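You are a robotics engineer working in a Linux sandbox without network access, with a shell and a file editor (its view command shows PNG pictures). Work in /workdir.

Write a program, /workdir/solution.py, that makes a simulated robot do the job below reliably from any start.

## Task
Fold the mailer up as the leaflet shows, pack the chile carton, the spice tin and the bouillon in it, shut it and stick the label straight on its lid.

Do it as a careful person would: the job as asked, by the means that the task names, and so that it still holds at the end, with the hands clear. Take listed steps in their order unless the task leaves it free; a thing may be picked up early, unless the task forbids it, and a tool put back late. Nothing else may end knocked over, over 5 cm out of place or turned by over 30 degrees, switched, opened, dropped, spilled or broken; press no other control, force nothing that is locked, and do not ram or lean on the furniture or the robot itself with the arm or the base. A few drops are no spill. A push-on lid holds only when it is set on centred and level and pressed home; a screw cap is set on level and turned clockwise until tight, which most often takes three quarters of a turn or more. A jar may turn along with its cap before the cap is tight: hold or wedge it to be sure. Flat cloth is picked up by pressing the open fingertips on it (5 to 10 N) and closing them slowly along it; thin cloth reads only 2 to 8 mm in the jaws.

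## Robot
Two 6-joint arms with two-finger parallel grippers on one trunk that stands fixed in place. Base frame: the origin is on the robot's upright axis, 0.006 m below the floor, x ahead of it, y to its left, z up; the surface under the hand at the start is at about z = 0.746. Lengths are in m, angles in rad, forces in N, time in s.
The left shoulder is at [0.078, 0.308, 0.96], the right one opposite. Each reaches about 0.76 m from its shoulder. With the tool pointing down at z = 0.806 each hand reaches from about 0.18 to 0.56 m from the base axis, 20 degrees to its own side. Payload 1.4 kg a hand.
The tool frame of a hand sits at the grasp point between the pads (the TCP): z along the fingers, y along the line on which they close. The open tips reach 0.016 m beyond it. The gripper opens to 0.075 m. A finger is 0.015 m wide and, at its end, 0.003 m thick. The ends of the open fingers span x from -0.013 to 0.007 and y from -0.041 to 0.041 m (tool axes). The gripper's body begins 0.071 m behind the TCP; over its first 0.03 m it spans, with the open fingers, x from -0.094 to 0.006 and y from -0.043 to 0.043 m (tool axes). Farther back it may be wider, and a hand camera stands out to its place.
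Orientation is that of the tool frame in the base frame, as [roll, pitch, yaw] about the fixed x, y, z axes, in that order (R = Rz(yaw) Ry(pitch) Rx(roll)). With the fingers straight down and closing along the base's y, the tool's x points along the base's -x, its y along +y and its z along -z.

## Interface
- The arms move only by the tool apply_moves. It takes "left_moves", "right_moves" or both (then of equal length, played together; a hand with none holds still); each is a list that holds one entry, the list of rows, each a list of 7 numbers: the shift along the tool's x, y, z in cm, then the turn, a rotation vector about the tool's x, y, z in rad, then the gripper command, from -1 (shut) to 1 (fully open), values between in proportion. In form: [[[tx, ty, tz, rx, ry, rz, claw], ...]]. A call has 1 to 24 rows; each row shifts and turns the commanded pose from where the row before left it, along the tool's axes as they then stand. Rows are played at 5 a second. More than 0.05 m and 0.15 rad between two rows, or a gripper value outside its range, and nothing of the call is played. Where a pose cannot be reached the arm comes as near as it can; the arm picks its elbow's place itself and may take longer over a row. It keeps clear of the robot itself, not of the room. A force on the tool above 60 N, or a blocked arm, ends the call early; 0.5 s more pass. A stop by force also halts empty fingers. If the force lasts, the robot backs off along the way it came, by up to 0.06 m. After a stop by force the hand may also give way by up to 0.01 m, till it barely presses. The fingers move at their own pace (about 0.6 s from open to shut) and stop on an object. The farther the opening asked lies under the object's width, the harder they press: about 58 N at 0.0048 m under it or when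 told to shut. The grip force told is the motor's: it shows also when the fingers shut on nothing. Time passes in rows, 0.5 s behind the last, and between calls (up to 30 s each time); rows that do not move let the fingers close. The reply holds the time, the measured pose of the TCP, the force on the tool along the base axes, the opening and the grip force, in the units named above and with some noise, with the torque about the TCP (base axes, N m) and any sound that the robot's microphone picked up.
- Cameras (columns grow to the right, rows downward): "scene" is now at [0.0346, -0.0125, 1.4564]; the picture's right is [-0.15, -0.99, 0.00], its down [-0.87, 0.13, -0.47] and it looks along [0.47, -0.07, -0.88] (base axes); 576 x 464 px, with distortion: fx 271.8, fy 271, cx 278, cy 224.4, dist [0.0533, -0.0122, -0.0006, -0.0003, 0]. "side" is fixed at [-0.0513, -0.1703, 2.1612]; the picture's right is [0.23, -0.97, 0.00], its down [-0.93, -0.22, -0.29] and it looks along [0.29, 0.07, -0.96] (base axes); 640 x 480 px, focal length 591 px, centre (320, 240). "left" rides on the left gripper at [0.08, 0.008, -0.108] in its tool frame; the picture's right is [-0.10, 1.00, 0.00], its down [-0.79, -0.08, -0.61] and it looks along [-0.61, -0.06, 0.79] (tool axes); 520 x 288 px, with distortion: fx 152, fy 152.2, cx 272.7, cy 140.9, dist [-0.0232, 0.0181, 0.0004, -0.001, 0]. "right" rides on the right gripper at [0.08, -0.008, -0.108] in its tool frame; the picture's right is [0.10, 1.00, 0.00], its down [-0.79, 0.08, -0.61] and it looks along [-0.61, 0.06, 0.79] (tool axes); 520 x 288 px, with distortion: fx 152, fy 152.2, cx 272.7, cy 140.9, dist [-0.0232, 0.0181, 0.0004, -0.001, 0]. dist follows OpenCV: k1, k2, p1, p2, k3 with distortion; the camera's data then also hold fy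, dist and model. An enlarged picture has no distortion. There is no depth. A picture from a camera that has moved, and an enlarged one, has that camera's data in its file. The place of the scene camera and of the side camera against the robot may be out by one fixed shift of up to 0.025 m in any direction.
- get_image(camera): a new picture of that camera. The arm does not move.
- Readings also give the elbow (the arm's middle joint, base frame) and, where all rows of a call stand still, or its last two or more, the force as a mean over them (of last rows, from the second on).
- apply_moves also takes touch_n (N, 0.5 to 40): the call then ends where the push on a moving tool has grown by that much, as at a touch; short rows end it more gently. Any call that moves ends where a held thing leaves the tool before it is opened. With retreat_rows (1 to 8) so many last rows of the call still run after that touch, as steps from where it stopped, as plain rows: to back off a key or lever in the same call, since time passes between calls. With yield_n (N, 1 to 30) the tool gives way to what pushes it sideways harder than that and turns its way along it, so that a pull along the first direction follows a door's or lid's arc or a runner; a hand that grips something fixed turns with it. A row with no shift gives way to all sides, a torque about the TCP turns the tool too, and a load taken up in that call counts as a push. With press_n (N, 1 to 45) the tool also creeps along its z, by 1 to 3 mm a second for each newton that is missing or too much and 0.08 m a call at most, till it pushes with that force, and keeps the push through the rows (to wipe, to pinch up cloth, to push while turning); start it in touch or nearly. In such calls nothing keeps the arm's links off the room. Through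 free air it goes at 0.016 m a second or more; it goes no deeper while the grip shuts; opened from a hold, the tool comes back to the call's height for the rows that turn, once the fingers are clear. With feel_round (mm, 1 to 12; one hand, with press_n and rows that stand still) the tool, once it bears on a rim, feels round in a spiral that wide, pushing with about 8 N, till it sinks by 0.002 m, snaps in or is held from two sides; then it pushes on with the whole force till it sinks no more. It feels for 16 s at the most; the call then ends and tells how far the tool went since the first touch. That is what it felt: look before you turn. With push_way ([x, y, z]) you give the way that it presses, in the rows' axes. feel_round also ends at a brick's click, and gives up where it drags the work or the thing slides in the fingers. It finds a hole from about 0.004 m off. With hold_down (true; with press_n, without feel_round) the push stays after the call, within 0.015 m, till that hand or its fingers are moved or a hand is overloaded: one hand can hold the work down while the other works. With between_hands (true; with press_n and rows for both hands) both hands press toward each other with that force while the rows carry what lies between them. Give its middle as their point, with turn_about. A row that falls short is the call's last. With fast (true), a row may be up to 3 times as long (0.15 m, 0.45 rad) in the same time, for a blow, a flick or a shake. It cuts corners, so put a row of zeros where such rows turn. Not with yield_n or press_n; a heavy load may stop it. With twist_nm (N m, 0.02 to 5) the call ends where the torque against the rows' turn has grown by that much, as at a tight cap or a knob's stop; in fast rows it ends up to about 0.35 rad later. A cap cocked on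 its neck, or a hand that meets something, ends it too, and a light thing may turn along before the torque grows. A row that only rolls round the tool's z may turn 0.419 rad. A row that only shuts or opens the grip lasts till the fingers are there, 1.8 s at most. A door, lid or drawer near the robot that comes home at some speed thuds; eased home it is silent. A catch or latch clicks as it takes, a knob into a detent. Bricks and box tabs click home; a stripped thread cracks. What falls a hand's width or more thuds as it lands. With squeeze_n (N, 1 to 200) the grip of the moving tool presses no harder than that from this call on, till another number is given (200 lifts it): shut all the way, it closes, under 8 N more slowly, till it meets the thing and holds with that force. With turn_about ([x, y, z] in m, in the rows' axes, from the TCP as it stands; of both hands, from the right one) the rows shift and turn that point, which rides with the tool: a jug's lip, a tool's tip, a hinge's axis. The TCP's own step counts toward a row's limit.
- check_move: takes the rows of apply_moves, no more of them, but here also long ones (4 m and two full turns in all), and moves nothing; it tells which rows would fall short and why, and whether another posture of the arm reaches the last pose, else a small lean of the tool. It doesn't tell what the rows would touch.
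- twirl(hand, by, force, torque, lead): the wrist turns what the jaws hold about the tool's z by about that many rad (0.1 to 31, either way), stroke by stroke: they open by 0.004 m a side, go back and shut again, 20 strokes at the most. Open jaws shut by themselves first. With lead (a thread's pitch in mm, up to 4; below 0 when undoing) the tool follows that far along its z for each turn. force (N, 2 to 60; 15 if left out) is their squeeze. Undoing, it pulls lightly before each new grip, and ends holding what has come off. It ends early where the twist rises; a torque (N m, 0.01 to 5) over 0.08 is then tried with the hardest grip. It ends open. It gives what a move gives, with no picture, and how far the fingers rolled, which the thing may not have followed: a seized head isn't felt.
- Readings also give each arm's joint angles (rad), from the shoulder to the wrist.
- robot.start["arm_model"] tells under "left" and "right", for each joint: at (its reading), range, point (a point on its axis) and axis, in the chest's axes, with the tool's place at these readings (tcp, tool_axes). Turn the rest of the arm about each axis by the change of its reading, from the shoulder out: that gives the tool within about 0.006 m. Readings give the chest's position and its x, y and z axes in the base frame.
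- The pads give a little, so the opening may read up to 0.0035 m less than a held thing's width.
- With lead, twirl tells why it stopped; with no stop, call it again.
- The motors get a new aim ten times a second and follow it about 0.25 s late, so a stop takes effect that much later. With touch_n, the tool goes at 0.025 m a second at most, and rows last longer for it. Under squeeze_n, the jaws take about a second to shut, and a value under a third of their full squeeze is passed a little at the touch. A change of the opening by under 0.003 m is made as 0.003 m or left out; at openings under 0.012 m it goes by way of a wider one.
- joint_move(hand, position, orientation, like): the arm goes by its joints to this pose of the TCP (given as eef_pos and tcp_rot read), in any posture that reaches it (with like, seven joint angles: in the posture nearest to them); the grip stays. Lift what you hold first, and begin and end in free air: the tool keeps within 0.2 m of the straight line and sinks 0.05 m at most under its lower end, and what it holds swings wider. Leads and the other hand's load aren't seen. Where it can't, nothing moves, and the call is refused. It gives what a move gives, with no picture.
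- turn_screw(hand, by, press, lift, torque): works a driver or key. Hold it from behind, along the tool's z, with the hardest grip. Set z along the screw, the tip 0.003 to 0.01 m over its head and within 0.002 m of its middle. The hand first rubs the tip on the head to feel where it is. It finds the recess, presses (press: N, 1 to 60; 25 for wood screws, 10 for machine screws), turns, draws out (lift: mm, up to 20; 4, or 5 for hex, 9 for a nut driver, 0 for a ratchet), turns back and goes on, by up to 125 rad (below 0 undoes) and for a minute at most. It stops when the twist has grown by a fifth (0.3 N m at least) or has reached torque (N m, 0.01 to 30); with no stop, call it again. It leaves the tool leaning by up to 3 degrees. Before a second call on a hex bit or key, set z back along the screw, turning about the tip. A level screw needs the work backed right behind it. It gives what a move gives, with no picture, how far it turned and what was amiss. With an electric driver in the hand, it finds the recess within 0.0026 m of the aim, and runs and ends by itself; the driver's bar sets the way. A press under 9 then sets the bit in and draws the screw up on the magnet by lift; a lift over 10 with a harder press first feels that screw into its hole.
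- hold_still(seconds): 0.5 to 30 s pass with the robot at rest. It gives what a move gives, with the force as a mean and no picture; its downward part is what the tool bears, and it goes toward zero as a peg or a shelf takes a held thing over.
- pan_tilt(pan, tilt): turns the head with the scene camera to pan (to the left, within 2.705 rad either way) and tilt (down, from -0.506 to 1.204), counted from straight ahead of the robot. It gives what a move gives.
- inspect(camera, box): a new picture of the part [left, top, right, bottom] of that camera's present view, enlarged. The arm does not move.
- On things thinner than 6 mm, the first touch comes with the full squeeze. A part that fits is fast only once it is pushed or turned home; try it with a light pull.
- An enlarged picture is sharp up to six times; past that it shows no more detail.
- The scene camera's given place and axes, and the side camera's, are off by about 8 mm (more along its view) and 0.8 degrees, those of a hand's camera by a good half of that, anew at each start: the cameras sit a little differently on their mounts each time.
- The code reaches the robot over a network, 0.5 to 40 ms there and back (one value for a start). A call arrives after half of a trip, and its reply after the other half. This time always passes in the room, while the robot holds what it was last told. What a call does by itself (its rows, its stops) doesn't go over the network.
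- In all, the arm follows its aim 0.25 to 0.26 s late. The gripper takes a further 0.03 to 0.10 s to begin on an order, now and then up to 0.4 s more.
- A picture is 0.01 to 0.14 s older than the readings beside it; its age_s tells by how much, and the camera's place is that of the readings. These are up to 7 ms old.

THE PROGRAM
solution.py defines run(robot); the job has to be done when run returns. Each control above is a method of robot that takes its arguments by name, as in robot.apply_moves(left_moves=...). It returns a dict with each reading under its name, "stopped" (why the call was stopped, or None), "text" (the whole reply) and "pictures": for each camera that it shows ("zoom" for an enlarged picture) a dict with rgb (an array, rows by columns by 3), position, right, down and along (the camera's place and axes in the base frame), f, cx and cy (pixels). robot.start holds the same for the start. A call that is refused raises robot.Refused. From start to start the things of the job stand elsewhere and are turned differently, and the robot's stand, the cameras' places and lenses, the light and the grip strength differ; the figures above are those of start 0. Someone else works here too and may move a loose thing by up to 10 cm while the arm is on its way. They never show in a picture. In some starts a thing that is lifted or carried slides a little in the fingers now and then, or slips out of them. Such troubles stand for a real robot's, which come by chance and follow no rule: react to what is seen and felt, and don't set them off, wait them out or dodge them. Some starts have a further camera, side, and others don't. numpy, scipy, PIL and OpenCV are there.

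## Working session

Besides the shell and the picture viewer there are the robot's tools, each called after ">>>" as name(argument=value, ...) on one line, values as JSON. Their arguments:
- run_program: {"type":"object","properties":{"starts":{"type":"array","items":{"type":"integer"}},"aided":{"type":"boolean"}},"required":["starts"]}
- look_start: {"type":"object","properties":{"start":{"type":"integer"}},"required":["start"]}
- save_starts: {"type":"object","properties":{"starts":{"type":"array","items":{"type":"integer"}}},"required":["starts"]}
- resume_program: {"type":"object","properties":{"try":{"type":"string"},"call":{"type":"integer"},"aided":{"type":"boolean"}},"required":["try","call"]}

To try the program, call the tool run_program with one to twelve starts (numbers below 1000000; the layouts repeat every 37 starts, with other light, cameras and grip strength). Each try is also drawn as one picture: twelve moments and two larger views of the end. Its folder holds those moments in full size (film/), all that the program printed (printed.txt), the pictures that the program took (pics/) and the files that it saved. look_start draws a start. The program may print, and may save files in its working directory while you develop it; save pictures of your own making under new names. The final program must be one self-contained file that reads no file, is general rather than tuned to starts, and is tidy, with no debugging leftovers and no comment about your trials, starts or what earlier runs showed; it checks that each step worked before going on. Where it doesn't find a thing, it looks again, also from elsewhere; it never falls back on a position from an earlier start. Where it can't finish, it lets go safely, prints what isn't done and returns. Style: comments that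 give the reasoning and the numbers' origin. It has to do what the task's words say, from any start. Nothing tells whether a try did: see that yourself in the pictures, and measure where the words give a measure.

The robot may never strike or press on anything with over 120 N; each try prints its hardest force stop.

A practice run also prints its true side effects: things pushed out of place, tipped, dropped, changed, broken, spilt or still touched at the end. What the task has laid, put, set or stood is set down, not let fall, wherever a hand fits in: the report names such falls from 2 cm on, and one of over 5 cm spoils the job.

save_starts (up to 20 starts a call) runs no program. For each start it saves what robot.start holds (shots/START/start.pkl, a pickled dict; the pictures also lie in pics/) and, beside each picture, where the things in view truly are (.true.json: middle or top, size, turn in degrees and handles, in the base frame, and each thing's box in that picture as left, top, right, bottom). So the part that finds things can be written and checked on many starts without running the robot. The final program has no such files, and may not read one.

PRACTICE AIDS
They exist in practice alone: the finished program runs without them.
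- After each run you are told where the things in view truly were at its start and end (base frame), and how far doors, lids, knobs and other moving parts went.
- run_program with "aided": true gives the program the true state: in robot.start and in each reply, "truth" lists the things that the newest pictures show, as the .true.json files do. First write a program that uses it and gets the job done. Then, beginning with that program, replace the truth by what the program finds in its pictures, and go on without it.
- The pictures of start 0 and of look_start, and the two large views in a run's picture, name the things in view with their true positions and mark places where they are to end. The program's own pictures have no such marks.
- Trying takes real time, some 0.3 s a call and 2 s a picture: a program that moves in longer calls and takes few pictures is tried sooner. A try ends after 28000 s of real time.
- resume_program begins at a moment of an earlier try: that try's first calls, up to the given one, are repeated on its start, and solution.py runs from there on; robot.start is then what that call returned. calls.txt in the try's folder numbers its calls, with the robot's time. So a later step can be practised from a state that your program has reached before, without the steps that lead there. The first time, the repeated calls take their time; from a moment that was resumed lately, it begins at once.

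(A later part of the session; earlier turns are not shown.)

```bash
cd /workdir && cat src/35_plan.py src/45_job.py dev.py devgeo.py devjob.py mk
```

```text
# ------------------------------------------------------------- keeping clear

def hand_surface():
    """Points (m) all over a shut hand and its camera, and for each the finger it moves with (-1, 1; 0 for none)."""
    points = []
    for back in (1, 8, 16, 26, 36, 46, 54, 64, 76):        # each finger is a plate with one straight and one slanting edge
        slant, thick = np.interp(back, (0, 54, 64), (-6, -58, -94)), np.interp(back, (0, 16, 66), (2.3, 5.5, 25))
        points += [(x, side * y, -back, side) for x in np.linspace(slant, 6, int((6 - slant) / 13) + 2)
                   for side in (-1, 1) for y in (0, thick)]
    points += [(x, y, -back, 0) for back in (87, 102, 117) for x in np.linspace(-95, 5, 8) for y in np.linspace(-44, 44, 7)
               if back == 87 or abs(y) == 44 or x in (-95, 5)]
    points += [(x, y, -back, 0) for x in (68, 85, 102) for y in (-28, -9, 9, 28) for back in (116, 135, 155)]
    points += [(x, y, -130, 0) for x in (20, 36, 52) for y in (-15, 15)]
    return np.array(points)[:, :3] * MM, np.array(points)[:, 3:] * EY / 2


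HAND_POINTS, HAND_SPREAD = hand_surface()
FINGERS = [np.flatnonzero(side * HAND_SPREAD[:, 1] > 0) for side in (-1, 1)]
# Balls (tool axes; centre and radius) that cover a hand, for keeping the arms apart. With those of the wrist
# and forearm in arm_balls they were sized to agree with check_move.
HAND_BALLS = np.array([(0, 0, 0, 12), (-25, 0, -40, 33), (-75, 19, -75, 27), (-75, -19, -75, 27), (-10, 16, -80, 31),
                       (-10, -16, -80, 31), (86, 0, -125, 24), (36, 0, -120, 20), (-44, 0, -130, 34),
                       (-45, 0, -175, 34)]) * MM
WRIST_BALLS = slice(8, None)


def arm_balls(arm, q):
    tool, joints, _ = arm.chain.links(q)
    motor = joints[4] + 0.85 * (joints[4] - carry(tool, arm.chain.wrist))
    others = [joints[3], motor, (3 * joints[3] + joints[2]) / 4, (joints[3] + joints[2]) / 2]
    return np.vstack([carry(tool, HAND_BALLS[:, :3]), others]), np.append(HAND_BALLS[:, 3], (0.049, 0.03, 0.03, 0.03))


def sides_of(corners):
    """Outward normals of a convex polygon's sides, and their distances from the origin."""
    corners = corners[:, :2]
    runs = np.roll(corners, -1, axis=0) - corners
    normals = runs[:, ::-1] * (1, -1) / np.linalg.norm(runs, axis=1, keepdims=True)
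    normals *= np.sign(np.sum((corners - corners.mean(0)) * normals, axis=1, keepdims=True))
    return normals, np.sum(corners * normals, axis=1)


PANEL_SIDES = {name: sides_of(panel[3]) for name, panel in PANELS.items()}


class Block:
    """A box-shaped thing: its pose and half its size."""

    def __init__(self, pose, size):
        self.pose, self.half = pose, np.divide(size, 2)

    def distance(self, points):
        beyond = np.abs(carry(inverse(self.pose), points)) - self.half
        return np.linalg.norm(np.maximum(beyond, 0), axis=-1) + np.minimum(beyond.max(-1), 0)


class Flap:
    """A panel of the mailer where it stands."""

    def __init__(self, name, pose):
        self.name, self.back = name, inverse(pose)

    def distance(self, points):
        """The points start with a hand's. Card is thin, so a finger that has points on both sides counts as through."""
        local, (normals, offsets) = carry(self.back, points), PANEL_SIDES[self.name]
        beside, above = (local[:, :2] @ normals.T - offsets).max(1), local[:, 2]
        gaps = np.hypot(np.maximum(beside, 0), above)
        for finger in FINGERS if gaps.min() < 10 * MM else ():
            facing = finger[beside[finger] < 0]
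            if len(facing) and above[facing].min() < 0 < above[facing].max():
                through = facing[above[facing] * (above[facing].max() + above[facing].min()) <= 0]
                gaps[through] = -np.minimum(gaps[through], -beside[through])
        return gaps - CARD / 2


def raised_flaps(mailer, folds=None):
    frames = mailer.folded(folds)
    return [Flap(name, mailer.pose @ frames[name]) for name, panel in PANELS.items()
            if max(panel[3] @ frames[name][2, :3]) + frames[name][2, 3] > 8 * MM]


# The plate that carries the arms juts out over the table. The hands also stay out from under it.
PLATE = Block(frame(pos=(0, 0, 0.82)), (0.32, 1.1, 0.2))


def shortfall(gaps, wanted):
    """By how many mm the nearest gap is under the wanted one; further such gaps add a little, to show the way out."""
    short = np.maximum(wanted - gaps / MM, 0)
    return short.max(initial=0) + 0.03 * short.sum()


class Room:
    """All that the arms have to keep clear of."""

    def __init__(self, mailer, table):
        self.mailer, self.table, self.things = mailer, table, {}

    @staticmethod
    def body_strains(balls, radii, others, kind=""):
        apart = (np.linalg.norm(balls[:, None] - others[0], axis=-1) - others[1]).min(1) - radii
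        return {kind + "plate": shortfall(PLATE.distance(balls) - radii, 17), kind + "arm": shortfall(apart, 22)}

    def strains(self, arm, pose, q, opening, flaps, others, touch={}):
        """How much (about mm) a hand's pose and its arm's posture lack of the wanted gaps. `others` are the other arm's balls;
        `touch` tells for things and flaps how many mm of the fingers may touch them."""
        balls, radii = arm_balls(arm, q)
        points = np.vstack([carry(pose, HAND_POINTS + opening * HAND_SPREAD), balls[WRIST_BALLS]])
        sizes = np.append(np.zeros(len(HAND_POINTS)), radii[WRIST_BALLS])
        behind = np.append(-HAND_POINTS[:, 2] / MM, np.full(len(radii[WRIST_BALLS]), 200))
        out = self.body_strains(balls, radii, others)
        out["table"] = shortfall((points[:, 2] - sizes)[behind > 40] - self.table, 12)
        for name, thing in [*self.things.items(), *((flap.name, flap) for flap in flaps)]:
            gaps, beyond = thing.distance(points) - sizes, behind - touch.get(name, -50)
            if gaps.min() < 8 * MM:
                out[name] = max(out.get(name, 0), shortfall(gaps[beyond > 0], np.minimum(beyond[beyond > 0] / 7, 8)))
        return out


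def search(cost, free, start=None):
    """The values of the `free` settings, each (preferred, least, most), that cost least: a pattern search from
    the preferred ones, and from random ones as long as these leave a real strain."""
    best, low, high = np.array(list(free.values()), float).reshape(-1, 3).T
    preferred, span, random = best.copy(), high - low, np.random.default_rng(0)

    def total(values):
        return cost(dict(zip(free, values))) + 4 * np.sum(((values - preferred) / span) ** 2)

    def descend(values):
        least = total(values)
        for share in (0.2, 0.1, 0.05, 0.025):
            moved = least > 0.3
            while moved:
                moved = False
                for change in np.vstack([np.diag(span), -np.diag(span)]) * share:
                    tried = np.clip(values + change, low, high)
                    if (tried != values).any() and (worth := total(tried)) < least - 0.02:
                        values, least, moved = tried, worth, True
        return least, values

    least, best = descend(preferred if start is None else np.array([start[name] for name in free]))
    for _ in range(2):
        if least > 7:
            worth, values = descend(min(random.uniform(low, high, (40, len(span))), key=total))
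            if worth < least:
                least, best = worth, values
    return dict(zip(free, best))


# ------------------------------------------------------------ planned moves

NO_PUSH = np.zeros(3)


class Manoeuvre:
    """Steps for one arm that depend on some settings, each (preferred, least, most), which planning may vary."""

    def __init__(self, arm, make, touch={}, **free):
        self.arm, self.make, self.touch, self.free = arm, make, touch, free
        self.settings = None

    def steps(self):
        return self.make(**self.settings)


class Mover:
    """Plans and plays moves that keep clear of the room and of the other arm."""

    def __init__(self, hands, room):
        self.hands, self.room, self.mailer = hands, room, room.mailer
        self.left, self.right = hands.left, hands.right

    def other(self, arm):
        return self.left if arm is self.right else self.right

    def balls_of(self, arm, steps=None):
        """The balls that cover an arm along some steps, or else as it stands and as it is commanded."""
        postures = [arm.roughly(step.pose)[0] for step in steps or ()] or [arm.aim, arm.aim + arm.lead_for(arm.aim, arm.push)]
        return [np.concatenate(part) for part in zip(*(arm_balls(arm, q) for q in postures))]

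    def strains(self, arm, steps, touch={}, beside=None):
        """The worst strains along some steps. `beside` are steps that the other arm takes meanwhile or later."""
        other, opening, worst = self.other(arm), (arm.claw + 1) * 0.0375, {}
        others = self.balls_of(other, beside)
        swept = [flap for step in beside or () if step.folds for flap in raised_flaps(self.mailer, step.folds)]
        for step in steps:
            opening = opening if step.opening is None else step.opening
            q, margin = arm.roughly(step.pose)
            flaps = raised_flaps(self.mailer, step.folds) + (swept if step is steps[-1] else [])
            strains = self.room.strains(arm, step.pose, q, opening, flaps, others, touch)
            if step.push is not None and np.linalg.norm(step.push) > 5:
                # The robot checks its commanded posture, which under a firm push is well off the true one.
                strains |= self.room.body_strains(*arm_balls(arm, q + arm.lead_for(q, step.push)), others, "pushing ")
            for name, strain in (strains | {"reach": 150 * max(0.12 - margin, 0)}).items():
                worst[name] = max(worst.get(name, 0), strain)
        return worst

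    def plan(self, manoeuvre, beside=None):
        """Choose a manoeuvre's settings; gives the strain that is left."""
        def cost(settings):
            return sum(self.strains(manoeuvre.arm, manoeuvre.make(**settings), manoeuvre.touch, beside).values())

        manoeuvre.settings = search(cost, manoeuvre.free, manoeuvre.settings)
        return cost(manoeuvre.settings)

    def rest_pose(self, arm):
        return frame(pointing(-EZ, -EX), (0.3, -arm.sign * 0.36, self.room.table + 0.2))

    def way_strain(self, arm, poses, opening):
        """The worst strain on the way through some poses, going by the joints."""
        flaps, others = raised_flaps(self.mailer), self.balls_of(self.other(arm))
        solved = [arm.roughly(pose) for pose in poses]
        worst, angles = 300 * max(0.05 - min(margin for _, margin in solved), 0), [arm.aim] + [q for q, _ in solved]
        for a, b in zip(angles, angles[1:]):
            for q in np.linspace(a, b, int(np.abs(b - a).max() / 0.08) + 3)[1:-1]:
                worst = max(worst, sum(self.room.strains(arm, arm.chain.pose(q + arm.offsets) @ TIP, q, opening, flaps, others).values()))
        return worst

    def travel(self, arm, pose, opening=None):
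        """Go through free air to a pose, by the first way that is clear or else by the clearest."""
        here, rest, random = arm.goal, self.rest_pose(arm), np.random.default_rng(0)
        width = max((arm.claw + 1) * 0.0375, opening or 0)

        def aside(at, back=0.09, shift=(0, 0, 0)):
            return shifted(at @ frame(pos=-back * EZ), shift)

        def anywhere(at):
            return aside(at, random.uniform(0, 0.12), random.uniform((-0.08, -0.08, 0), (0.03, 0.08, 0.12)))

        ways = [[], [aside(pose)], [aside(here)], [aside(here), aside(pose)], [aside(here), rest, aside(pose)]]
        ways += [[anywhere(here), *[rest][:count % 2], anywhere(pose)] for count in range(24)]
        least, best = np.inf, None
        for way in ways:
            strain = self.way_strain(arm, way + [pose], width) + 0.3 * len(way)
            if strain < least:
                least, best = strain, way
            if least < 2:
                break
        steps = [Step(p, opening=opening) for p in best + [pose]]
        self.travelled = least
        return self.hands.move({arm: steps}, pace=0.04, by_joints=True, rest=0)

    def park(self, *arms):
        for arm in arms:
            self.travel(arm, self.rest_pose(arm))

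    def reach(self, arm, step):
        return self.travel(arm, step.pose, step.opening)

    def move(self, arm, steps, tag="", **options):
        return self.hands.move({arm: steps}, **options)

    def wait(self, seconds):
        self.hands.robot.hold_still(seconds=seconds)


# ---------------------------------------------------------------- dev helpers
import pickle, os, time, sys
from PIL import Image
np.set_printoptions(precision=4, suppress=True, linewidth=170)
class Rec:
    def __init__(s, robot, n=0):
        s.r = robot; s.start = robot.start; s.Refused = robot.Refused; s.n = n; s.log = []; s.last = robot.start
    def __getattr__(s, name):
        def f(**k):
            try: r = getattr(s.r, name)(**k)
            except s.Refused as e: print('  !! refused',s.n,name,e); raise
            if name=='check_move': return r
            s.n += 1; s.last = r
            e=extra(r)
            if e and name not in ('get_image','inspect'): print('  !!',s.n,name,*e)
            return r
        return f
SHORT={'front wall':'F','back wall':'B','lid':'lid','tuck flap':'tuck'}
for _s in SIDES:
    for _a,_b in (('front ear','fe'),('back ear','be'),('outer wall','o'),('wall top','t'),('inner wall','i'),('lid wing','w')): SHORT[_s+' '+_a]=_s[0].upper()+_b
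def read_pose(r,s): return frame(Rotation.from_euler('xyz',r[s+'_tcp_rot']).as_matrix(), r[s+'_eef_pos'])
SEEN={}
def changed(k,v):
    if isinstance(v,str) and SEEN.get(k)==v or not isinstance(v,str) and abs(SEEN.get(k,0)-v)<1.25: return False
    SEEN[k]=v; return True
def tru(r):
    if 'truth' not in r: return ''
    t={x['name']:x for x in r['truth']}; m=t.get('mailer')
    M=f"M{[round(c*1000) for c in m['centre']]}/{m['yaw']:.0f}/{m['tilt']} " if m else ''
    return (M if changed('M',M) else '')+' '.join(f"{b}{t['mailer '+a]['now']:.{int(abs(t['mailer '+a]['now'])<10)}f}" for a,b in SHORT.items() if 'mailer '+a in t and changed(b,t['mailer '+a]['now']))
def extra(r): return [l for l in r['text'].split('\n') if not l.startswith(('time:','left_','right_','chest ','head pan','stops so far')) and 'joints allow' not in l]
def TM(r):
    t={x['name']:x for x in r['truth']}; c=np.array(t['mailer']['centre']); a=[t['mailer']['yaw']*DEG]
    for n,o in (('right outer wall',0),('left outer wall',np.pi),('back wall',-np.pi/2),('front wall',np.pi/2)):
        if 'mailer '+n in t: d=t['mailer '+n]['pivot']-c; a.append(a[0]+wrap(np.arctan2(d[1],d[0])+o-a[0]))
    return frame(turn(EZ,np.mean(a)),c)
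LOG=[]
_play=Hands.play
def _logged(self,rows,**o):
    st=_play(self,rows,**o); r=self.robot.last
    for a in rows: LOG.append(dict(n=self.robot.n,side=a.side,q=a.q,aim=a.aim,cmd=a.chain.solve(a.command)[0],way=a.way,F=a.force,T=r[a.side+'_torque'],g=a.weight_torques(a.q),links=a.chain.links(a.q),push=a.push))
    return st
Hands.play=_logged
def devcal(robot,h,M,n=18):
    rng=np.random.default_rng(1); c=M[:3,3]; shots=[]; tips={}
    home={a:frame(pointing(-EZ,-EX),[0.27,-a.sign*.34,0.98]) for a in h.arms.values()}
    for a in home: a.claw=-1
    h.move(home,by_joints=True,pace=.035)
    for a in home:
        sg=-a.sign; poses=[]; views=[]; lags=[]
        while len(poses)<n:
            z=np.array([rng.uniform(-.5,.8),-sg*rng.uniform(-.4,1.0),-1]); b=np.pi-sg*rng.uniform(-1.2,2.4)
            T=frame(pointing(z,np.array([np.cos(b),np.sin(b),0])),c+[rng.uniform(-.08,.12),sg*rng.uniform(-.03,.2),rng.uniform(.045,.12)])
            q,mg=a.angles_for(T)
            if mg<.15 or carry(T,[.1,0,-.136])[0]<.22 or carry(T,[0,0,-.2])[0]<.24: continue
            poses.append((T,q))
        while poses:
            T,q=poses.pop(int(np.argmin([np.abs(q-a.aim).max() for T,q in poses])))
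            h.move({a:T},by_joints=True,pace=.035,rest=2)
            v=View(robot.get_image(camera=a.side)['pictures'][a.side]).balance(); views.append(v)
            mount=inverse(a.told@TIP)@v.told
            if shots and shots[-1][0] is a: v.pose=v.told@corr
            C=locate_camera(v,M); lags.append((a.way,a.chain.solve(a.command)[0]-a.q))
            if C is None: print('fail'); continue
            corr=inverse(v.told)@v.pose
            shots.append((a,a.q,a.way,mount,inverse(M)@v.pose,C))
        p=np.array([.0055,0,-.0005]); v.pose=mount; near=v.project(p); ap=finger_apex(views,near); print(near,ap)
        v.pose=np.eye(4); tips[a]=[(p,v.rays([ap])[0])]
        h.move({a:home[a]},by_joints=True,pace=.035)
    M2,lo=fit_errors(shots,M,tips); print(np.round(lo,1),(inverse(M)@M2)[:3,3])
    for a in home: a.goal=a.true_pose(a.aim,a.way)
    return M2
class X:
    """experiment helper: all in mailer frame, mm"""
    def __init__(s, robot):
        s.r=Rec(robot); s.h=Hands(s.r); s.L=s.h.left; s.R=s.h.right; s.k=0
        s.cams={c:View(p) for c,p in robot.start['pictures'].items()}
        for v in s.cams.values(): v.rgb=None
        s.T0=TM(robot.start); s.M=s.M0=devcal(s.r,s.h,s.T0)
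    def P(s,p,along,edge,tool=(0,0,0)):
        return s.M@frame(pointing(along,edge),np.array(p)*MM)@frame(pos=-np.array(tool)*MM)
    def go(s,paths,tag='',settle=False,tool=(0,0,0),**k):
        for a,p in paths.items():
            for T in (p if isinstance(p,list) else [p]):
                q,m=a.angles_for(getattr(T,'pose',T))
                if m<0.03: print('  LIMIT',tag,a.side,q,m)
        st=s.h.move(paths,**k)
        if settle: s.h.settle(*paths)
        if tag or st: s.show(tag,paths,tool)
    def show(s,tag,arms,tool=(0,0,0)):
        f=lambda T:np.round(carry(inverse(s.M)@T,np.array(tool)*MM)*1000,1)
        print(s.r.n,tag,*[f"{a.side[0]}{np.round(f(a.goal)).astype(int)} e{np.round(f(a.pose)-f(a.goal)).astype(int)} F{np.round(a.force@s.M[:3,:3]).astype(int)}"+(f" w{a.width*1000:.1f}/{s.r.last[a.side+'_grip_force']:.0f}" if a.width>.001 and s.r.last[a.side+'_grip_force']>1.5 else '') for a in arms],tru(s.r.last))
    def snap(s,cam='side',at=(0,20,30),w=260):
        if cam in SIDES and w!=260: p=s.r.inspect(camera=cam,box=[int(at[0]-w),int(at[1]-w*.55),int(at[0]+w),int(at[1]+w*.55)])['pictures']['zoom']
        elif cam in SIDES: p=s.r.get_image(camera=cam)['pictures'][cam]
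        else:
            v=s.cams[cam]; P=carry(s.M,np.array(at)*MM); c=v.project(P); h=w*MM*v.focal[0]/np.linalg.norm(P-v.pose[:3,3])
            p=s.r.inspect(camera=cam,box=[int(b) for b in np.clip((c[0]-h,c[1]-h*.75,c[0]+h,c[1]+h*.75),0,[*v.size,*v.size])])['pictures']['zoom']
        im=p['rgb'].copy(); cv2.putText(im,str(s.r.n),(5,25),0,.8,(255,255,0),2); s.k+=1; Image.fromarray(im).save(f's{s.k:02d}.png')
    def ang(s,n):
        t={a['name']:a for a in s.r.last['truth']}
        return t['mailer '+n]['now'] if 'mailer '+n in t else np.nan
    def sync(s): s.M=s.M0@inverse(s.T0)@TM(s.r.last)
    def save(s,name):
        r=s.r; s.n=r.n; s.r=s.h.robot=None; pickle.dump({**s.__dict__,'h':None,'L':s.L.__dict__|{'chain':s.L.chain.__dict__},'R':s.R.__dict__|{'chain':s.R.chain.__dict__},'cams':{c:v.__dict__ for c,v in s.cams.items()}},open(name+'.pkl','wb')); s.r=s.h.robot=r; print('CHECKPOINT',name,r.n)
    @staticmethod
    def load(robot,path):
        def mk(c,d): o=c.__new__(c); o.__dict__.update(d); return o
        s=mk(X,pickle.load(open('/workdir/runs/'+path+'.pkl','rb'))); s.L,s.R=mk(Arm,s.L),mk(Arm,s.R); s.k=0
        for a in (s.L,s.R): a.chain=mk(Chain,a.chain); a.__dict__.setdefault('push',np.zeros(3)); a.set_errors(a.errors)
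        s.cams={c:mk(View,d) for c,d in s.cams.items()}; s.r=Rec(robot,s.n)
        s.h=mk(Hands,dict(robot=s.r,arms={'left':s.L,'right':s.R},left=s.L,right=s.R,clicks=0)); return s
def done(): pickle.dump(LOG,open('log.pkl','wb')); print(' '*3000)
def tipsnap(x,arm,part,w=26,cam=None):
    cam=cam or arm
    if not hasattr(x,'mounts'): x.mounts={}
    if cam.side not in x.mounts:
        v=View(x.r.get_image(camera=cam.side)['pictures'][cam.side]); v.rgb=None; x.mounts[cam.side]=(inverse(cam.told@TIP)@v.told@small_pose(cam.errors[MOUNT_ERROR]),v.__dict__)
    m,d=x.mounts[cam.side]; v=View.__new__(View); v.__dict__.update(d); v.pose=cam.pose@m
    x.snap(cam.side,v.project(carry(arm.pose,np.array(part)*MM)),w)
class Fake:
    """offline robot: goes exactly where it is told"""
    class Refused(Exception): pass
    def __init__(s,start):
        s.start=pickle.load(open(f'/workdir/shots/{start}/start.pkl','rb')); s.T={k:read_pose(s.start,k) for k in SIDES}; s.w={k:.075 for k in SIDES}; s.t=0
    def reply(s):
        r={'stopped':None,'text':'time: 0','time':s.t}
        for k in SIDES: r|={k+'_eef_pos':s.T[k][:3,3],k+'_tcp_rot':Rotation.from_matrix(s.T[k][:3,:3]).as_euler('xyz'),k+'_grip_width':s.w[k],k+'_force':np.zeros(3),k+'_torque':np.zeros(3)}
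        return r
    def apply_moves(s,**k):
        for side in SIDES:
            for row in k.get(side+'_moves',[[]])[0]: s.T[side]=s.T[side]@small_pose([*np.array(row[:3])/100,*row[3:6]]); s.w[side]=(row[6]+1)*.0375
        s.t+=.5+.2*max(len(k.get(side+'_moves',[[]])[0]) for side in SIDES); return s.reply()
    def hold_still(s,seconds): s.t+=seconds; return s.reply()
# ---- dev: job on truth
SIZES_=('chile carton','spice tin','bouillon','label feeder')
class DevJob(Mover):
    verbose=True
    @staticmethod
    def of(x):
        m=Mailer(x.M,getattr(x,'angles',None)); j=DevJob(x.h,Room(m,x.M0[2,3]-.0015)); j.x=x; j.dry=False; j.verbose=False; j.look()
        st=pickle.load(open('/workdir/shots/%d/start.pkl'%(int(os.getcwd().split('start')[-1].split('_')[0])%37),'rb'))
        j.leaflet(find_leaflet(View(st['pictures'].get('side') or st['pictures']['scene']).balance(),j.room.table)[0]); return j
    def leaflet(s,T): s.room.things['leaflet']=Block(T@LEAFLET_FACE@frame(pos=(0,.15,-.04)),(.43,.31,.1))
    @staticmethod
    def fake(pos=(.42,0),yaw=-90,angles=None):
        j=DevJob(Hands(Rec(Fake(31))),Room(Mailer(frame(turn(EZ,yaw*DEG),(*pos,.74)),angles),.7385)); j.dry=True; j.x=type('N',(),dict(snap=lambda *a,**k:None,save=lambda *a:None))()
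        j.hands.move({a:j.rest_pose(a) for a in (j.left,j.right)},by_joints=True)
        return j
    def look(s,expect={}):
        s.mailer.angles|=expect
        if s.dry: return
        s.x.sync(); s.mailer.pose=s.x.M
        for t in s.x.r.last['truth']:
            if 'now' in t: s.mailer.angles[t['name'][7:]]=t['now']
            if t['name'] in SIZES_: s.room.things[t['name']]=Block(frame(turn(EZ,t['yaw']*DEG),t['centre']),t['size'])
        s.x.angles=s.mailer.angles
    def plan(s,m,beside=None):
        t=time.process_time(); c=Mover.plan(s,m,beside)
        if m.free and (s.verbose or c>6): print('  plan',m.arm.side[0],m.make.__qualname__.split('.')[0],' '.join(f'{k}={v:.2g}' if abs(v)<1 else f'{k}={v:.0f}' for k,v in m.settings.items()),'|',*[f'{SHORT.get(k,k)}:{v:.0f}' for k,v in s.strains(m.arm,m.steps(),m.touch,beside).items() if v>1],f'({time.process_time()-t:.0f}s)')
        return c
    def travel(s,arm,pose,opening=None):
        st=Mover.travel(s,arm,pose,opening)
        if s.travelled>5 or st: print('  travel',arm.side[0],round(s.travelled),st or '')
        return st
    def move(s,arm,steps,tag='',**k):
        st=Mover.move(s,arm,steps,**k)
        if not s.dry and (tag or st): s.x.show(tag,[arm])
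        return st
#!/bin/bash
cat src/[0-9]*.py dev.py devgeo.py devjob.py "$@" > solution.py && python3 -c "import ast;ast.parse(open('solution.py').read())"; rm -f tmp/a.png tmp/b.png
```

```bash
cd /workdir && cat src/50_fold.py
```

```text
# ------------------------------------------------------------------- folding

FORK = 34       # opening (mm) of a hand that works a flap with one finger


def leaning(arm, out, back=0, spin=0):
    """Tool axes (in the mailer's) of a hand that leans to its own side and back toward the robot, in degrees.
    Its camera is on the robot's side; a spin of 90 brings that to the hand's own side."""
    return (turn(EY, arm.sign * out * DEG) @ turn(EX, back * DEG) @ turn(EZ, arm.sign * spin * DEG)
            @ pointing(-EZ, -EY))


def polar(radius, degrees):
    return radius * np.cos(degrees * DEG), radius * np.sin(degrees * DEG)


class Edge:
    """A place on a free edge of the flat blank. `inward` is square to the edge, `camera` runs along it."""

    def __init__(self, mailer, at, inward, camera):
        self.mailer, self.at, self.inward, self.camera = mailer, np.append(at, 0), unit(inward), unit(camera)
        self.pad = -np.sign(np.cross(-EZ, self.camera) @ self.inward) * FORK / 2      # the outer finger's tool y

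    def axes(self, ramp, lean=0):
        return (turn(np.cross(-EZ, self.inward), ramp * DEG) @ turn(np.cross(EZ, self.camera), lean * DEG)
                @ pointing(-EZ, self.camera))

    def step(self, inset, rise, push=(0, 0), ramp=12, lean=0, rows=3, folds=None):
        """The outer finger's tip so far in from the edge and so high, pushing inward and upward."""
        pose = self.mailer.hand(self.at + inset * self.inward + rise * EZ, self.axes(ramp, lean), (0, self.pad, 0))
        return Step(pose, self.mailer.way(push[0] * self.inward + push[1] * EZ), FORK * MM, rows, folds)

    def steps(self, force, lift, load):
        """The tip is blunt and cannot wedge under flat card. So it lifts the edge by friction and eases it down:
        the crease's own friction then keeps the edge a good mm off the table, which is enough for the tip."""
        return [self.step(-6, 30), self.step(-3, 8), self.step(-2.5, -2), self.step(0, -2, (force, -1)),
                self.step(0, 0, (force, 0.5), rows=2), self.step(lift ** 2 / 200, lift, (force, load), rows=6),
                self.step(0, 0.4 * lift, (force / 2, 0.5), rows=5), self.step(-1, 0.35 * lift, rows=4),
                self.step(-4, 0.3 * lift, rows=2), self.step(-2.5, -2), self.step(0, -2, (0.75 * force, -1))]


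def moved(steps, shift):
    return [Step(shifted(step.pose, shift), step.push, step.opening, step.rows) for step in steps]


def get_under(job, arm, steps):
    """Play an Edge's steps, and give those that follow them, all raised to where the table was felt."""
    job.reach(arm, steps[0])
    job.move(arm, steps[1:4], "land")
    # Going on from where the tip has stuck leaves no force along the edge, which would make it slide off.
    stuck = arm.pose[:3, 3] - arm.goal[:3, 3] - 1.8 * MM * EZ
    job.move(arm, moved(steps[4:6], stuck), "lift")
    felt = np.clip(stuck[2], -2 * MM, 1.5 * MM) * EZ
    job.move(arm, moved(steps[6:7], (stuck + felt) / 2) + moved(steps[7:11], felt), "under", rest=0)
    return moved(steps[11:], felt)


def hold_for(job, work, x, y, force=28):
    """Plan a manoeuvre, and press the blank on the table with the other hand where that is out of its way."""
    arm = job.other(work.arm)

    def make(x, y, out, back, spin):
        above, near, on = (job.mailer.hand((x, y, z), leaning(arm, out, back, spin)) for z in (30, 10, 3))
        return [Step(above, opening=0), Step(near, rows=2), Step(on, rows=3), Step(on, -force * EZ)]

    hold = Manoeuvre(arm, make, x=x, y=y, out=(30, 0, 55), back=(15, -15, 45), spin=(0, -90, 130))
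    job.plan(work)
    job.plan(hold, beside=work.steps())
    steps = hold.steps()
    job.reach(arm, steps[0])
    job.move(arm, steps[1:-1], rest=0)
    # The robot calls a press that needs too great a lead "blocked" and lets off: then press less.
    while job.move(arm, [Step(steps[-1].pose, -force * EZ, rows=4)], "hold") and force > 12:
        force -= 5


def let_go(job, arm):
    job.move(arm, [Step(arm.goal, NO_PUSH, rows=3), Step(shifted(arm.goal, 0.027 * EZ), rows=2)], rest=0)
    job.park(arm)


def raise_front_wall(job):
    arm, mailer = job.right, job.mailer

    def make(x, ramp, lean):
        edge = Edge(mailer, (x, -129.4), EY, EX)

        def behind(angle, radius, force=5.8):
            run, rise = polar(radius, angle)
            return edge.step(63 - run, rise, polar(force, np.interp(angle, (0, 25, 60, 150), (0, 32, 25, -60))),
                             np.interp(angle, (60, 100), (ramp, 10)), np.interp(angle, (25, 100), (0, lean)),
                             folds={"front wall": angle})

        # A first bend of 25 degrees leaves the edge 5 mm up, for a better purchase.
        return (edge.steps(8.5, 9, 1.5) + [behind(0, 62), behind(10, 61), behind(25, 60), behind(12, 62, 3), behind(3, 64, 0)]
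                + [behind(angle, np.interp(angle, (0, 60), (60, 50))) for angle in (0, 10, 25, 40, 55, 70, 90, 110, 128, 144)]
                + [behind(115, 50, 3), behind(90, 50, 0), behind(57, 50, 0)])

    work = Manoeuvre(arm, make, {"front wall": 40}, x=(50, 20, 85), ramp=(22, 12, 24), lean=(25, 0, 35))
    hold_for(job, work, (0, -60, 40), (10, -10, 45), 30)
    job.look()
    job.plan(work)
    steps = get_under(job, arm, work.steps())
    job.move(arm, steps[:3], "first")
    job.move(arm, steps[3:-3], "over")
    job.wait(15)
    job.move(arm, steps[-3:], "off")
    job.look({"front wall": 83})
    job.park(arm)
    let_go(job, job.left)


def on_front_wall(mailer, arm, x, lean, radius=40, angle=None):
    """The pose of a hand that has the front wall between its fingers."""
    wall = mailer.pose @ mailer.folded(angle and {"front wall": angle})["front wall"]
    rot = turn(EZ, arm.sign * lean * DEG) @ pointing(EY, arm.sign * EX)
    return wall @ frame(rot, np.array([arm.sign * x, -66.5 - radius, 0]) * MM)


def raise_back_wall(job, place):
    """The back wall has no free edge, so it is raised by the lid's left wing. To let the left fingers under that,
    the right hand tips the blank up by its front wall, and meanwhile draws it to its next place."""
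    arm, mailer = job.left, job.mailer

    def make_tip(x, lean):
        def at(pose, **more):
            return on_front_wall(Mailer(pose, mailer.angles), job.right, x, lean, **more)

        hinge = frame(pos=(0.2, 0, 0))
        tipped = hinge @ frame(turn(EY, 11 * DEG)) @ inverse(hinge)
        return [Step(at(mailer.pose, radius=85), opening=0.04), Step(at(mailer.pose), rows=3),
                Step(at(mailer.pose @ tipped), opening=0, rows=5), Step(at(place @ tipped)),
                Step(at(place), rows=5), Step(at(place, angle=108), -4 * EZ), Step(at(place), NO_PUSH, rows=5),
                Step(at(place), opening=0.04, rows=3), Step(at(place, radius=85))]

    def under_lid(back, ahead, down=0.4, load=1.0, out=0):
        """The wing's crease is weak, so the fingers level out and slide on under the lid as soon as it is high enough."""
        folds = {"back wall": back, "lid": load * np.interp(back, (0, 31, 70, 125), (0, 10, 10, 4)), "left lid wing": 25 * load * (back < 60)}
        lid = mailer.folded(folds)["lid"]
        x, depth = np.interp(back, (0, 12, 25, 50), (-118, -108, -80, -70)), np.interp(back, (12, 50), (10, 5))
        y = np.interp(back, (70, 125), (205, 135))      # at last by its crease, or it would bend down on the front wall
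        at = carry(lid, np.array([x, y, -depth]) * MM) / MM
        at[2] = max(at[2], 7)
        push = mailer.way(350 / (y - 66.5) * load * min(1, back / 31) * lid[:3, 2])
        rot = pointing((*polar(1, ahead), -np.interp(back, (0, 12, 25, 40, 80, 125), (0.57, 0.3, 0.05, 0, 0.1, down))), -EY)
        return Step(mailer.hand(at - (*polar(out, ahead), 0), rot), push, 0, folds=folds)

    def make_lift(ahead):
        near = under_lid(0, ahead, load=0, out=45)
        return (moved([near], 0.03 * EZ) + [near] + [under_lid(back, ahead) for back in (0, 12, 25, 40, 55, 70)]
                + [under_lid(55, ahead, load=0.5), under_lid(38, ahead, load=0)])

    def make_fold(ahead, down):
        def at(back, **more):
            return under_lid(back, np.interp(back, (50, 110), (lift.settings["ahead"], ahead)), down, **more)

        return ([at(55, load=0.5)] + [at(back) for back in (70, 85, 100, 115, 130, 148)]
                + [at(120, load=0.7), at(105, load=0.4), at(90, load=0.2), at(73, load=0), at(73, load=0, out=100)])

    tip = Manoeuvre(job.right, make_tip, {"front wall": 40}, x=(30, 25, 60), lean=(15, 0, 35))
    lift = Manoeuvre(arm, make_lift, {"left lid wing": 120, "lid": 40}, ahead=(10, 0, 35))
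    fold = Manoeuvre(arm, make_fold, {"left lid wing": 120, "lid": 40}, ahead=(-10, -25, 15), down=(0.5, 0.2, 0.9))
    job.look()
    job.plan(tip)
    tipping = tip.steps()
    job.reach(job.right, tipping[0])
    job.move(job.right, tipping[1:2], "at")
    job.hands.grip({job.right: 0}, rows=6, squeeze_n=30)
    job.move(job.right, tipping[2:4], "tipped")
    job.x.snap('scene')
    mailer.pose = place
    job.plan(lift)
    steps = lift.steps()
    job.reach(arm, steps[0])
    job.move(arm, steps[1:3], "in")
    job.x.snap('left')
    job.move(job.right, tipping[4:], "down")
    job.look()
    hold_for(job, lift, (0, -40, 50), (0, -25, 25), 20)
    steps = lift.steps()
    job.move(arm, steps[3:-2], "up", rest=0)
    job.move(arm, steps[-2:], "down")
    job.look({"back wall": 33})
    let_go(job, job.right)
    hold_for(job, fold, (138, 125, 160), (0, -30, 30), 30)
    job.look()
    job.plan(fold)
    steps = fold.steps()
    job.move(arm, steps[:-5], "over")
    job.x.snap('scene')
    job.wait(15)
    job.move(arm, steps[-5:], "off")
    job.look({"back wall": 83})
    job.park(arm)
    let_go(job, job.right)


def ear_push(job, arm, end):
    """Push an ear round with the shut fingers; `end` is -1 at the front wall and 1 at the back wall.
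    The push is low and far out: higher up it would tip the wall, till the ear's corner locked on the card below."""
    mailer, name = job.mailer, f"{arm.side} {'front' if end < 0 else 'back'} ear"

    def make(out, back, spin, last_out, last_back, last_spin):
        def behind(angle, force=0.0, up=0):
            ear = mailer.folded({name: angle})[name]
            at = carry(ear, np.array([arm.sign * 151, end * 88, -6]) * MM) / MM
            share = np.clip(angle / 155, 0, 1)
            rot = leaning(arm, *np.dot((1 - share, share), [(out, back, spin), (last_out, last_back, last_spin)]))
            return Step(mailer.hand(at + up * EZ, rot), mailer.way(force * ear[:3, 2]), 0, folds={name: max(angle, now)})

        now = mailer.angles[name]
        return ([behind(now - 25, up=55), behind(now - 25)] + [behind(angle, 1.4) for angle in np.linspace(now, 157, 7)]
                + [behind(118), behind(76), behind(76, up=55)])

    leans = {"out": (20, 0, 55), "back": (10, -25, 35), "spin": (0, -90, 130)}
    return Manoeuvre(arm, make, {f"{arm.side} front ear": 60, f"{arm.side} back ear": 60, name: 3}, **leans,
                     **{"last_" + key: value for key, value in leans.items()})


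def fold_ear(job, push):
    job.look()
    job.plan(push)
    steps = push.steps()
    job.reach(push.arm, steps[0])
    job.move(push.arm, steps[1:-3], "ear")
    job.wait(3)
    job.move(push.arm, steps[-3:], "off")
    job.look(dict.fromkeys(steps[0].folds, 90))


def wall_nudge(job, arm, end):
    """Folding the ears has drawn the front and back wall outward, which lifts the ears too high for the side walls to
    close over them. A folded crease stays where it is put within some degrees, so a nudge sets them upright again."""
    mailer = job.mailer
    wall, panel, y = ("front wall", "front wall", -120) if end < 0 else ("back wall", "tuck flap", 298)

    def make(x, out, back, spin):
        def behind(angle, load=0, up=0):
            folds = {wall: max(angle, now)} | ({"lid": 14 * load, "tuck flap": 4 * load} if end > 0 else {})
            at = carry(mailer.folded(folds | {wall: angle})[panel], np.array([arm.sign * x, y, -6]) * MM) / MM
            return Step(mailer.hand(at + up * EZ, leaning(arm, out, back, spin)), mailer.way(-end * EY * load * 130 / at[2]), 0, 2, folds)

        now = mailer.angles[wall]
        clear = min(now, 85) - (15 if end < 0 else 5)
        return [behind(clear, up=35), behind(clear), behind(92, 1), behind(clear), behind(clear, up=35)]

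    return Manoeuvre(arm, make, {panel: 35}, x=(72, 40, 74), out=(40, 0, 70), back=(10, -15, 40), spin=(0, -90, 130))


def nudge_wall(job, nudge):
    job.look()
    job.plan(nudge)
    steps = nudge.steps()
    job.reach(nudge.arm, steps[0])
    job.move(nudge.arm, steps[1:3], "nudge")
    job.move(nudge.arm, steps[3:], "off")
    job.look({name: 90 for name in steps[0].folds if "wall" in name})


def side_folds(arm, outer, rolled):
    return {arm.side + " outer wall": outer, arm.side + " wall top": rolled / 2, arm.side + " inner wall": rolled / 2}


def on_inner_wall(outer, rolled, along):
    """Where (mm out and up) a point on the inner wall's back is, so far from its crease, and the wall's heading."""
    heading = outer + rolled
    return (103.3, 0) + np.sum([polar(63, outer), polar(6.9, outer + rolled / 2), polar(along, heading),
                                polar(2.5, heading - 90)], axis=0), heading


def side_lift(job, arm):
    """Raise a side's outer wall, with the inner wall as its handle."""
    mailer = job.mailer

    def make(y, lean):
        edge = Edge(mailer, (arm.sign * 234.7, y), -arm.sign * EX, -EY)

        def under(outer, load=1.0, up=0):
            rolled = 0.8 * load * min(outer, 36)
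            (x, z), heading = on_inner_wall(outer, rolled, 45)
            return edge.step(234.7 - x, max(z - np.interp(heading, (10, 45), (12, 0)), 3) + up,
                             polar(2.2 * load * min(outer / 31, 1), 90 - heading), np.clip(105 - heading, 10, 45),
                             np.interp(outer, (0, 60), (0, lean)), 1, side_folds(arm, outer, rolled))

        return (edge.steps(5, 22, 0.7) + [edge.step(3, 5, (2, 1), 25)] + [under(outer) for outer in (12, 25, 40, 58, 75, 90)]
                + [under(72, 0.6), under(54, 0.2), under(54, 0.2, 45)])

    return Manoeuvre(arm, make, {arm.side + " inner wall": 60}, y=(0, -10, 10), lean=(5, 0, 30))


def raise_side(job, lift):
    job.look()
    job.plan(lift)
    steps = get_under(job, lift.arm, lift.steps())
    job.move(lift.arm, steps[:2], "in", rest=0)
    job.move(lift.arm, steps[2:-3], "up")
    job.wait(2)
    job.move(lift.arm, steps[-3:], "off")
    job.look(side_folds(lift.arm, 54, 8))


def side_roll(job, arm):
    """Roll an inner wall over the ears with the inner finger; the outer one comes down behind the outer wall."""
    mailer = job.mailer

    def make(y, back):
        def finger(x, z, out, opening, which):
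            rot = leaning(arm, out, back)
            return mailer.hand((arm.sign * x, y, z), rot, (0, np.sign(rot[0, 1]) * arm.sign * which * opening / 2, 0))

        def over(outer, rolled, load=1.0, off=0):
            (x, z), heading = on_inner_wall(outer, rolled, np.interp(rolled, (110, 156), (46, 56)))
            x, z = np.add((x, z), polar(off, heading - 90))
            opening = min(np.interp(heading, (100, 150), (30, 72)), np.interp(heading, (180, 215), (122 if fresh else 107, 107)) - x * (heading > 140))
            # At last the outer finger takes the sideways part of the push.
            sideways, upward = polar(load * np.interp(rolled, (0, 40, 180), (0, 2.5, 3.5)), heading + 90)
            return Step(finger(x, z, np.interp(heading, (100, 180, 240), (30, 15, 3)), opening, -1),
                        mailer.way((arm.sign * min(sideways, 0), 0, upward)), opening * MM, 2, side_folds(arm, outer, rolled))

        def behind(outer):
            x, z = np.add((103.3, 0), polar(54, outer - 3))
            return Step(finger(x, z, 42, 56, 1), NO_PUSH, 0.056, 2, side_folds(arm, outer, rolled))

        outer, top, inner = (mailer.angles[name] for name in side_folds(arm, 0, 0))
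        rolled = top + inner
        fresh = rolled < 45
        if fresh:
            steps = [over(outer, rolled, 0, 20), over(outer, rolled, 0, 3), over((outer + 90) / 2, rolled + 15, 0.7)]
        else:       # it has sprung open again, and would now run into the ears if the outer wall were not set up first
            steps = [behind(angle) for angle in np.linspace(outer - 12, 92, 4)]
        steps += [over(90, angle) for angle in np.linspace(max(rolled, 30), 156, 8)]
        return steps + [Step(finger(100, z, 0, 0, 0), NO_PUSH, 0.03, 3, side_folds(arm, 90, 180)) for z in (12, 90)]

    touch = dict.fromkeys([*side_folds(arm, 0, 0), arm.side + " front ear", arm.side + " back ear"], 80)
    return Manoeuvre(arm, make, touch, y=(-5, -30, 10), back=(15, 0, 30))


def roll_side(job, roll):
    arm = roll.arm
    job.look()
    job.plan(roll)
    steps = roll.steps()
    job.reach(arm, steps[0])
    job.move(arm, steps[1:-2], "roll", rest=0)
    # The tabs jam on the floor 20 mm short of their slots. Pulling up and rocking the hand lifts them along.
    for out in (6, -4, 9, -6, 12):
        rocked = steps[-2].pose[:3, 3], turn(job.mailer.way(EY), arm.sign * out * DEG) @ steps[-2].pose[:3, :3]
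        job.move(arm, [Step(frame(*rocked[::-1]), 11 * EZ, 0, 3)], "shut", rest=6, squeeze_n=200)
        if arm.width < 0.012:
            break
    if arm.width < 0.012:
        clicks = job.hands.clicks
        for squeeze, force in ((200, 20), (30, 20), (20, 20), (12, 20)):
            job.move(arm, [Step(steps[-2].pose, -force * EZ, rows=3)], f"down {squeeze}", rest=6, squeeze_n=squeeze)
            if job.hands.clicks > clicks:
                break
    job.move(arm, [Step(step.pose, NO_PUSH, arm.width + 0.02, 3) for step in steps[-2:]], "off")
    job.look(side_folds(arm, 90, 180))


def side_press(job, arm):
    """Press on a rolled wall's top to drive its tabs home."""
    def make(out, back, spin):
        above, on = (job.mailer.hand((arm.sign * 98, 0, z), leaning(arm, out, back, spin)) for z in (90, 66))
        return [Step(above, opening=0.03), Step(on, rows=4)]

    return Manoeuvre(arm, make, dict.fromkeys(PANELS, 10), out=(0, -10, 20), back=(0, -3, 3), spin=(90, 60, 120))


def together(*manoeuvres):
    """Several manoeuvres of one arm as one, for the other arm to keep clear of."""
    return Manoeuvre(manoeuvres[0].arm, lambda: [step for part in manoeuvres for step in part.steps()])


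def fold_sides(job, stages=range(4)):
    left, right = job.left, job.right
    for stage in stages:
        arm = (right, left)[stage % 2]
        tasks = ([(fold_ear, ear_push(job, arm, end)) for end in (-1, 1) if stage < 2]
                 + [(nudge_wall, wall_nudge(job, arm, end)) for end in (-1, 1) if stage == 1]
                 + [(raise_side, side_lift(job, arm))] * (stage in (1, 2)) + [(roll_side, side_roll(job, arm))] * (stage > 1))
        before = dict(job.mailer.angles)
        for _, manoeuvre in tasks:
            job.plan(manoeuvre)
            job.mailer.angles |= manoeuvre.steps()[-1].folds
        job.mailer.angles |= before
        hold_for(job, together(*(manoeuvre for _, manoeuvre in tasks)), (0, -60, 60), (0, -35, 35), 20)
        for task, manoeuvre in tasks:
            task(job, manoeuvre)
        job.park(arm)
        let_go(job, job.other(arm))
        job.x.snap(); job.x.save(f"side{stage}")
```

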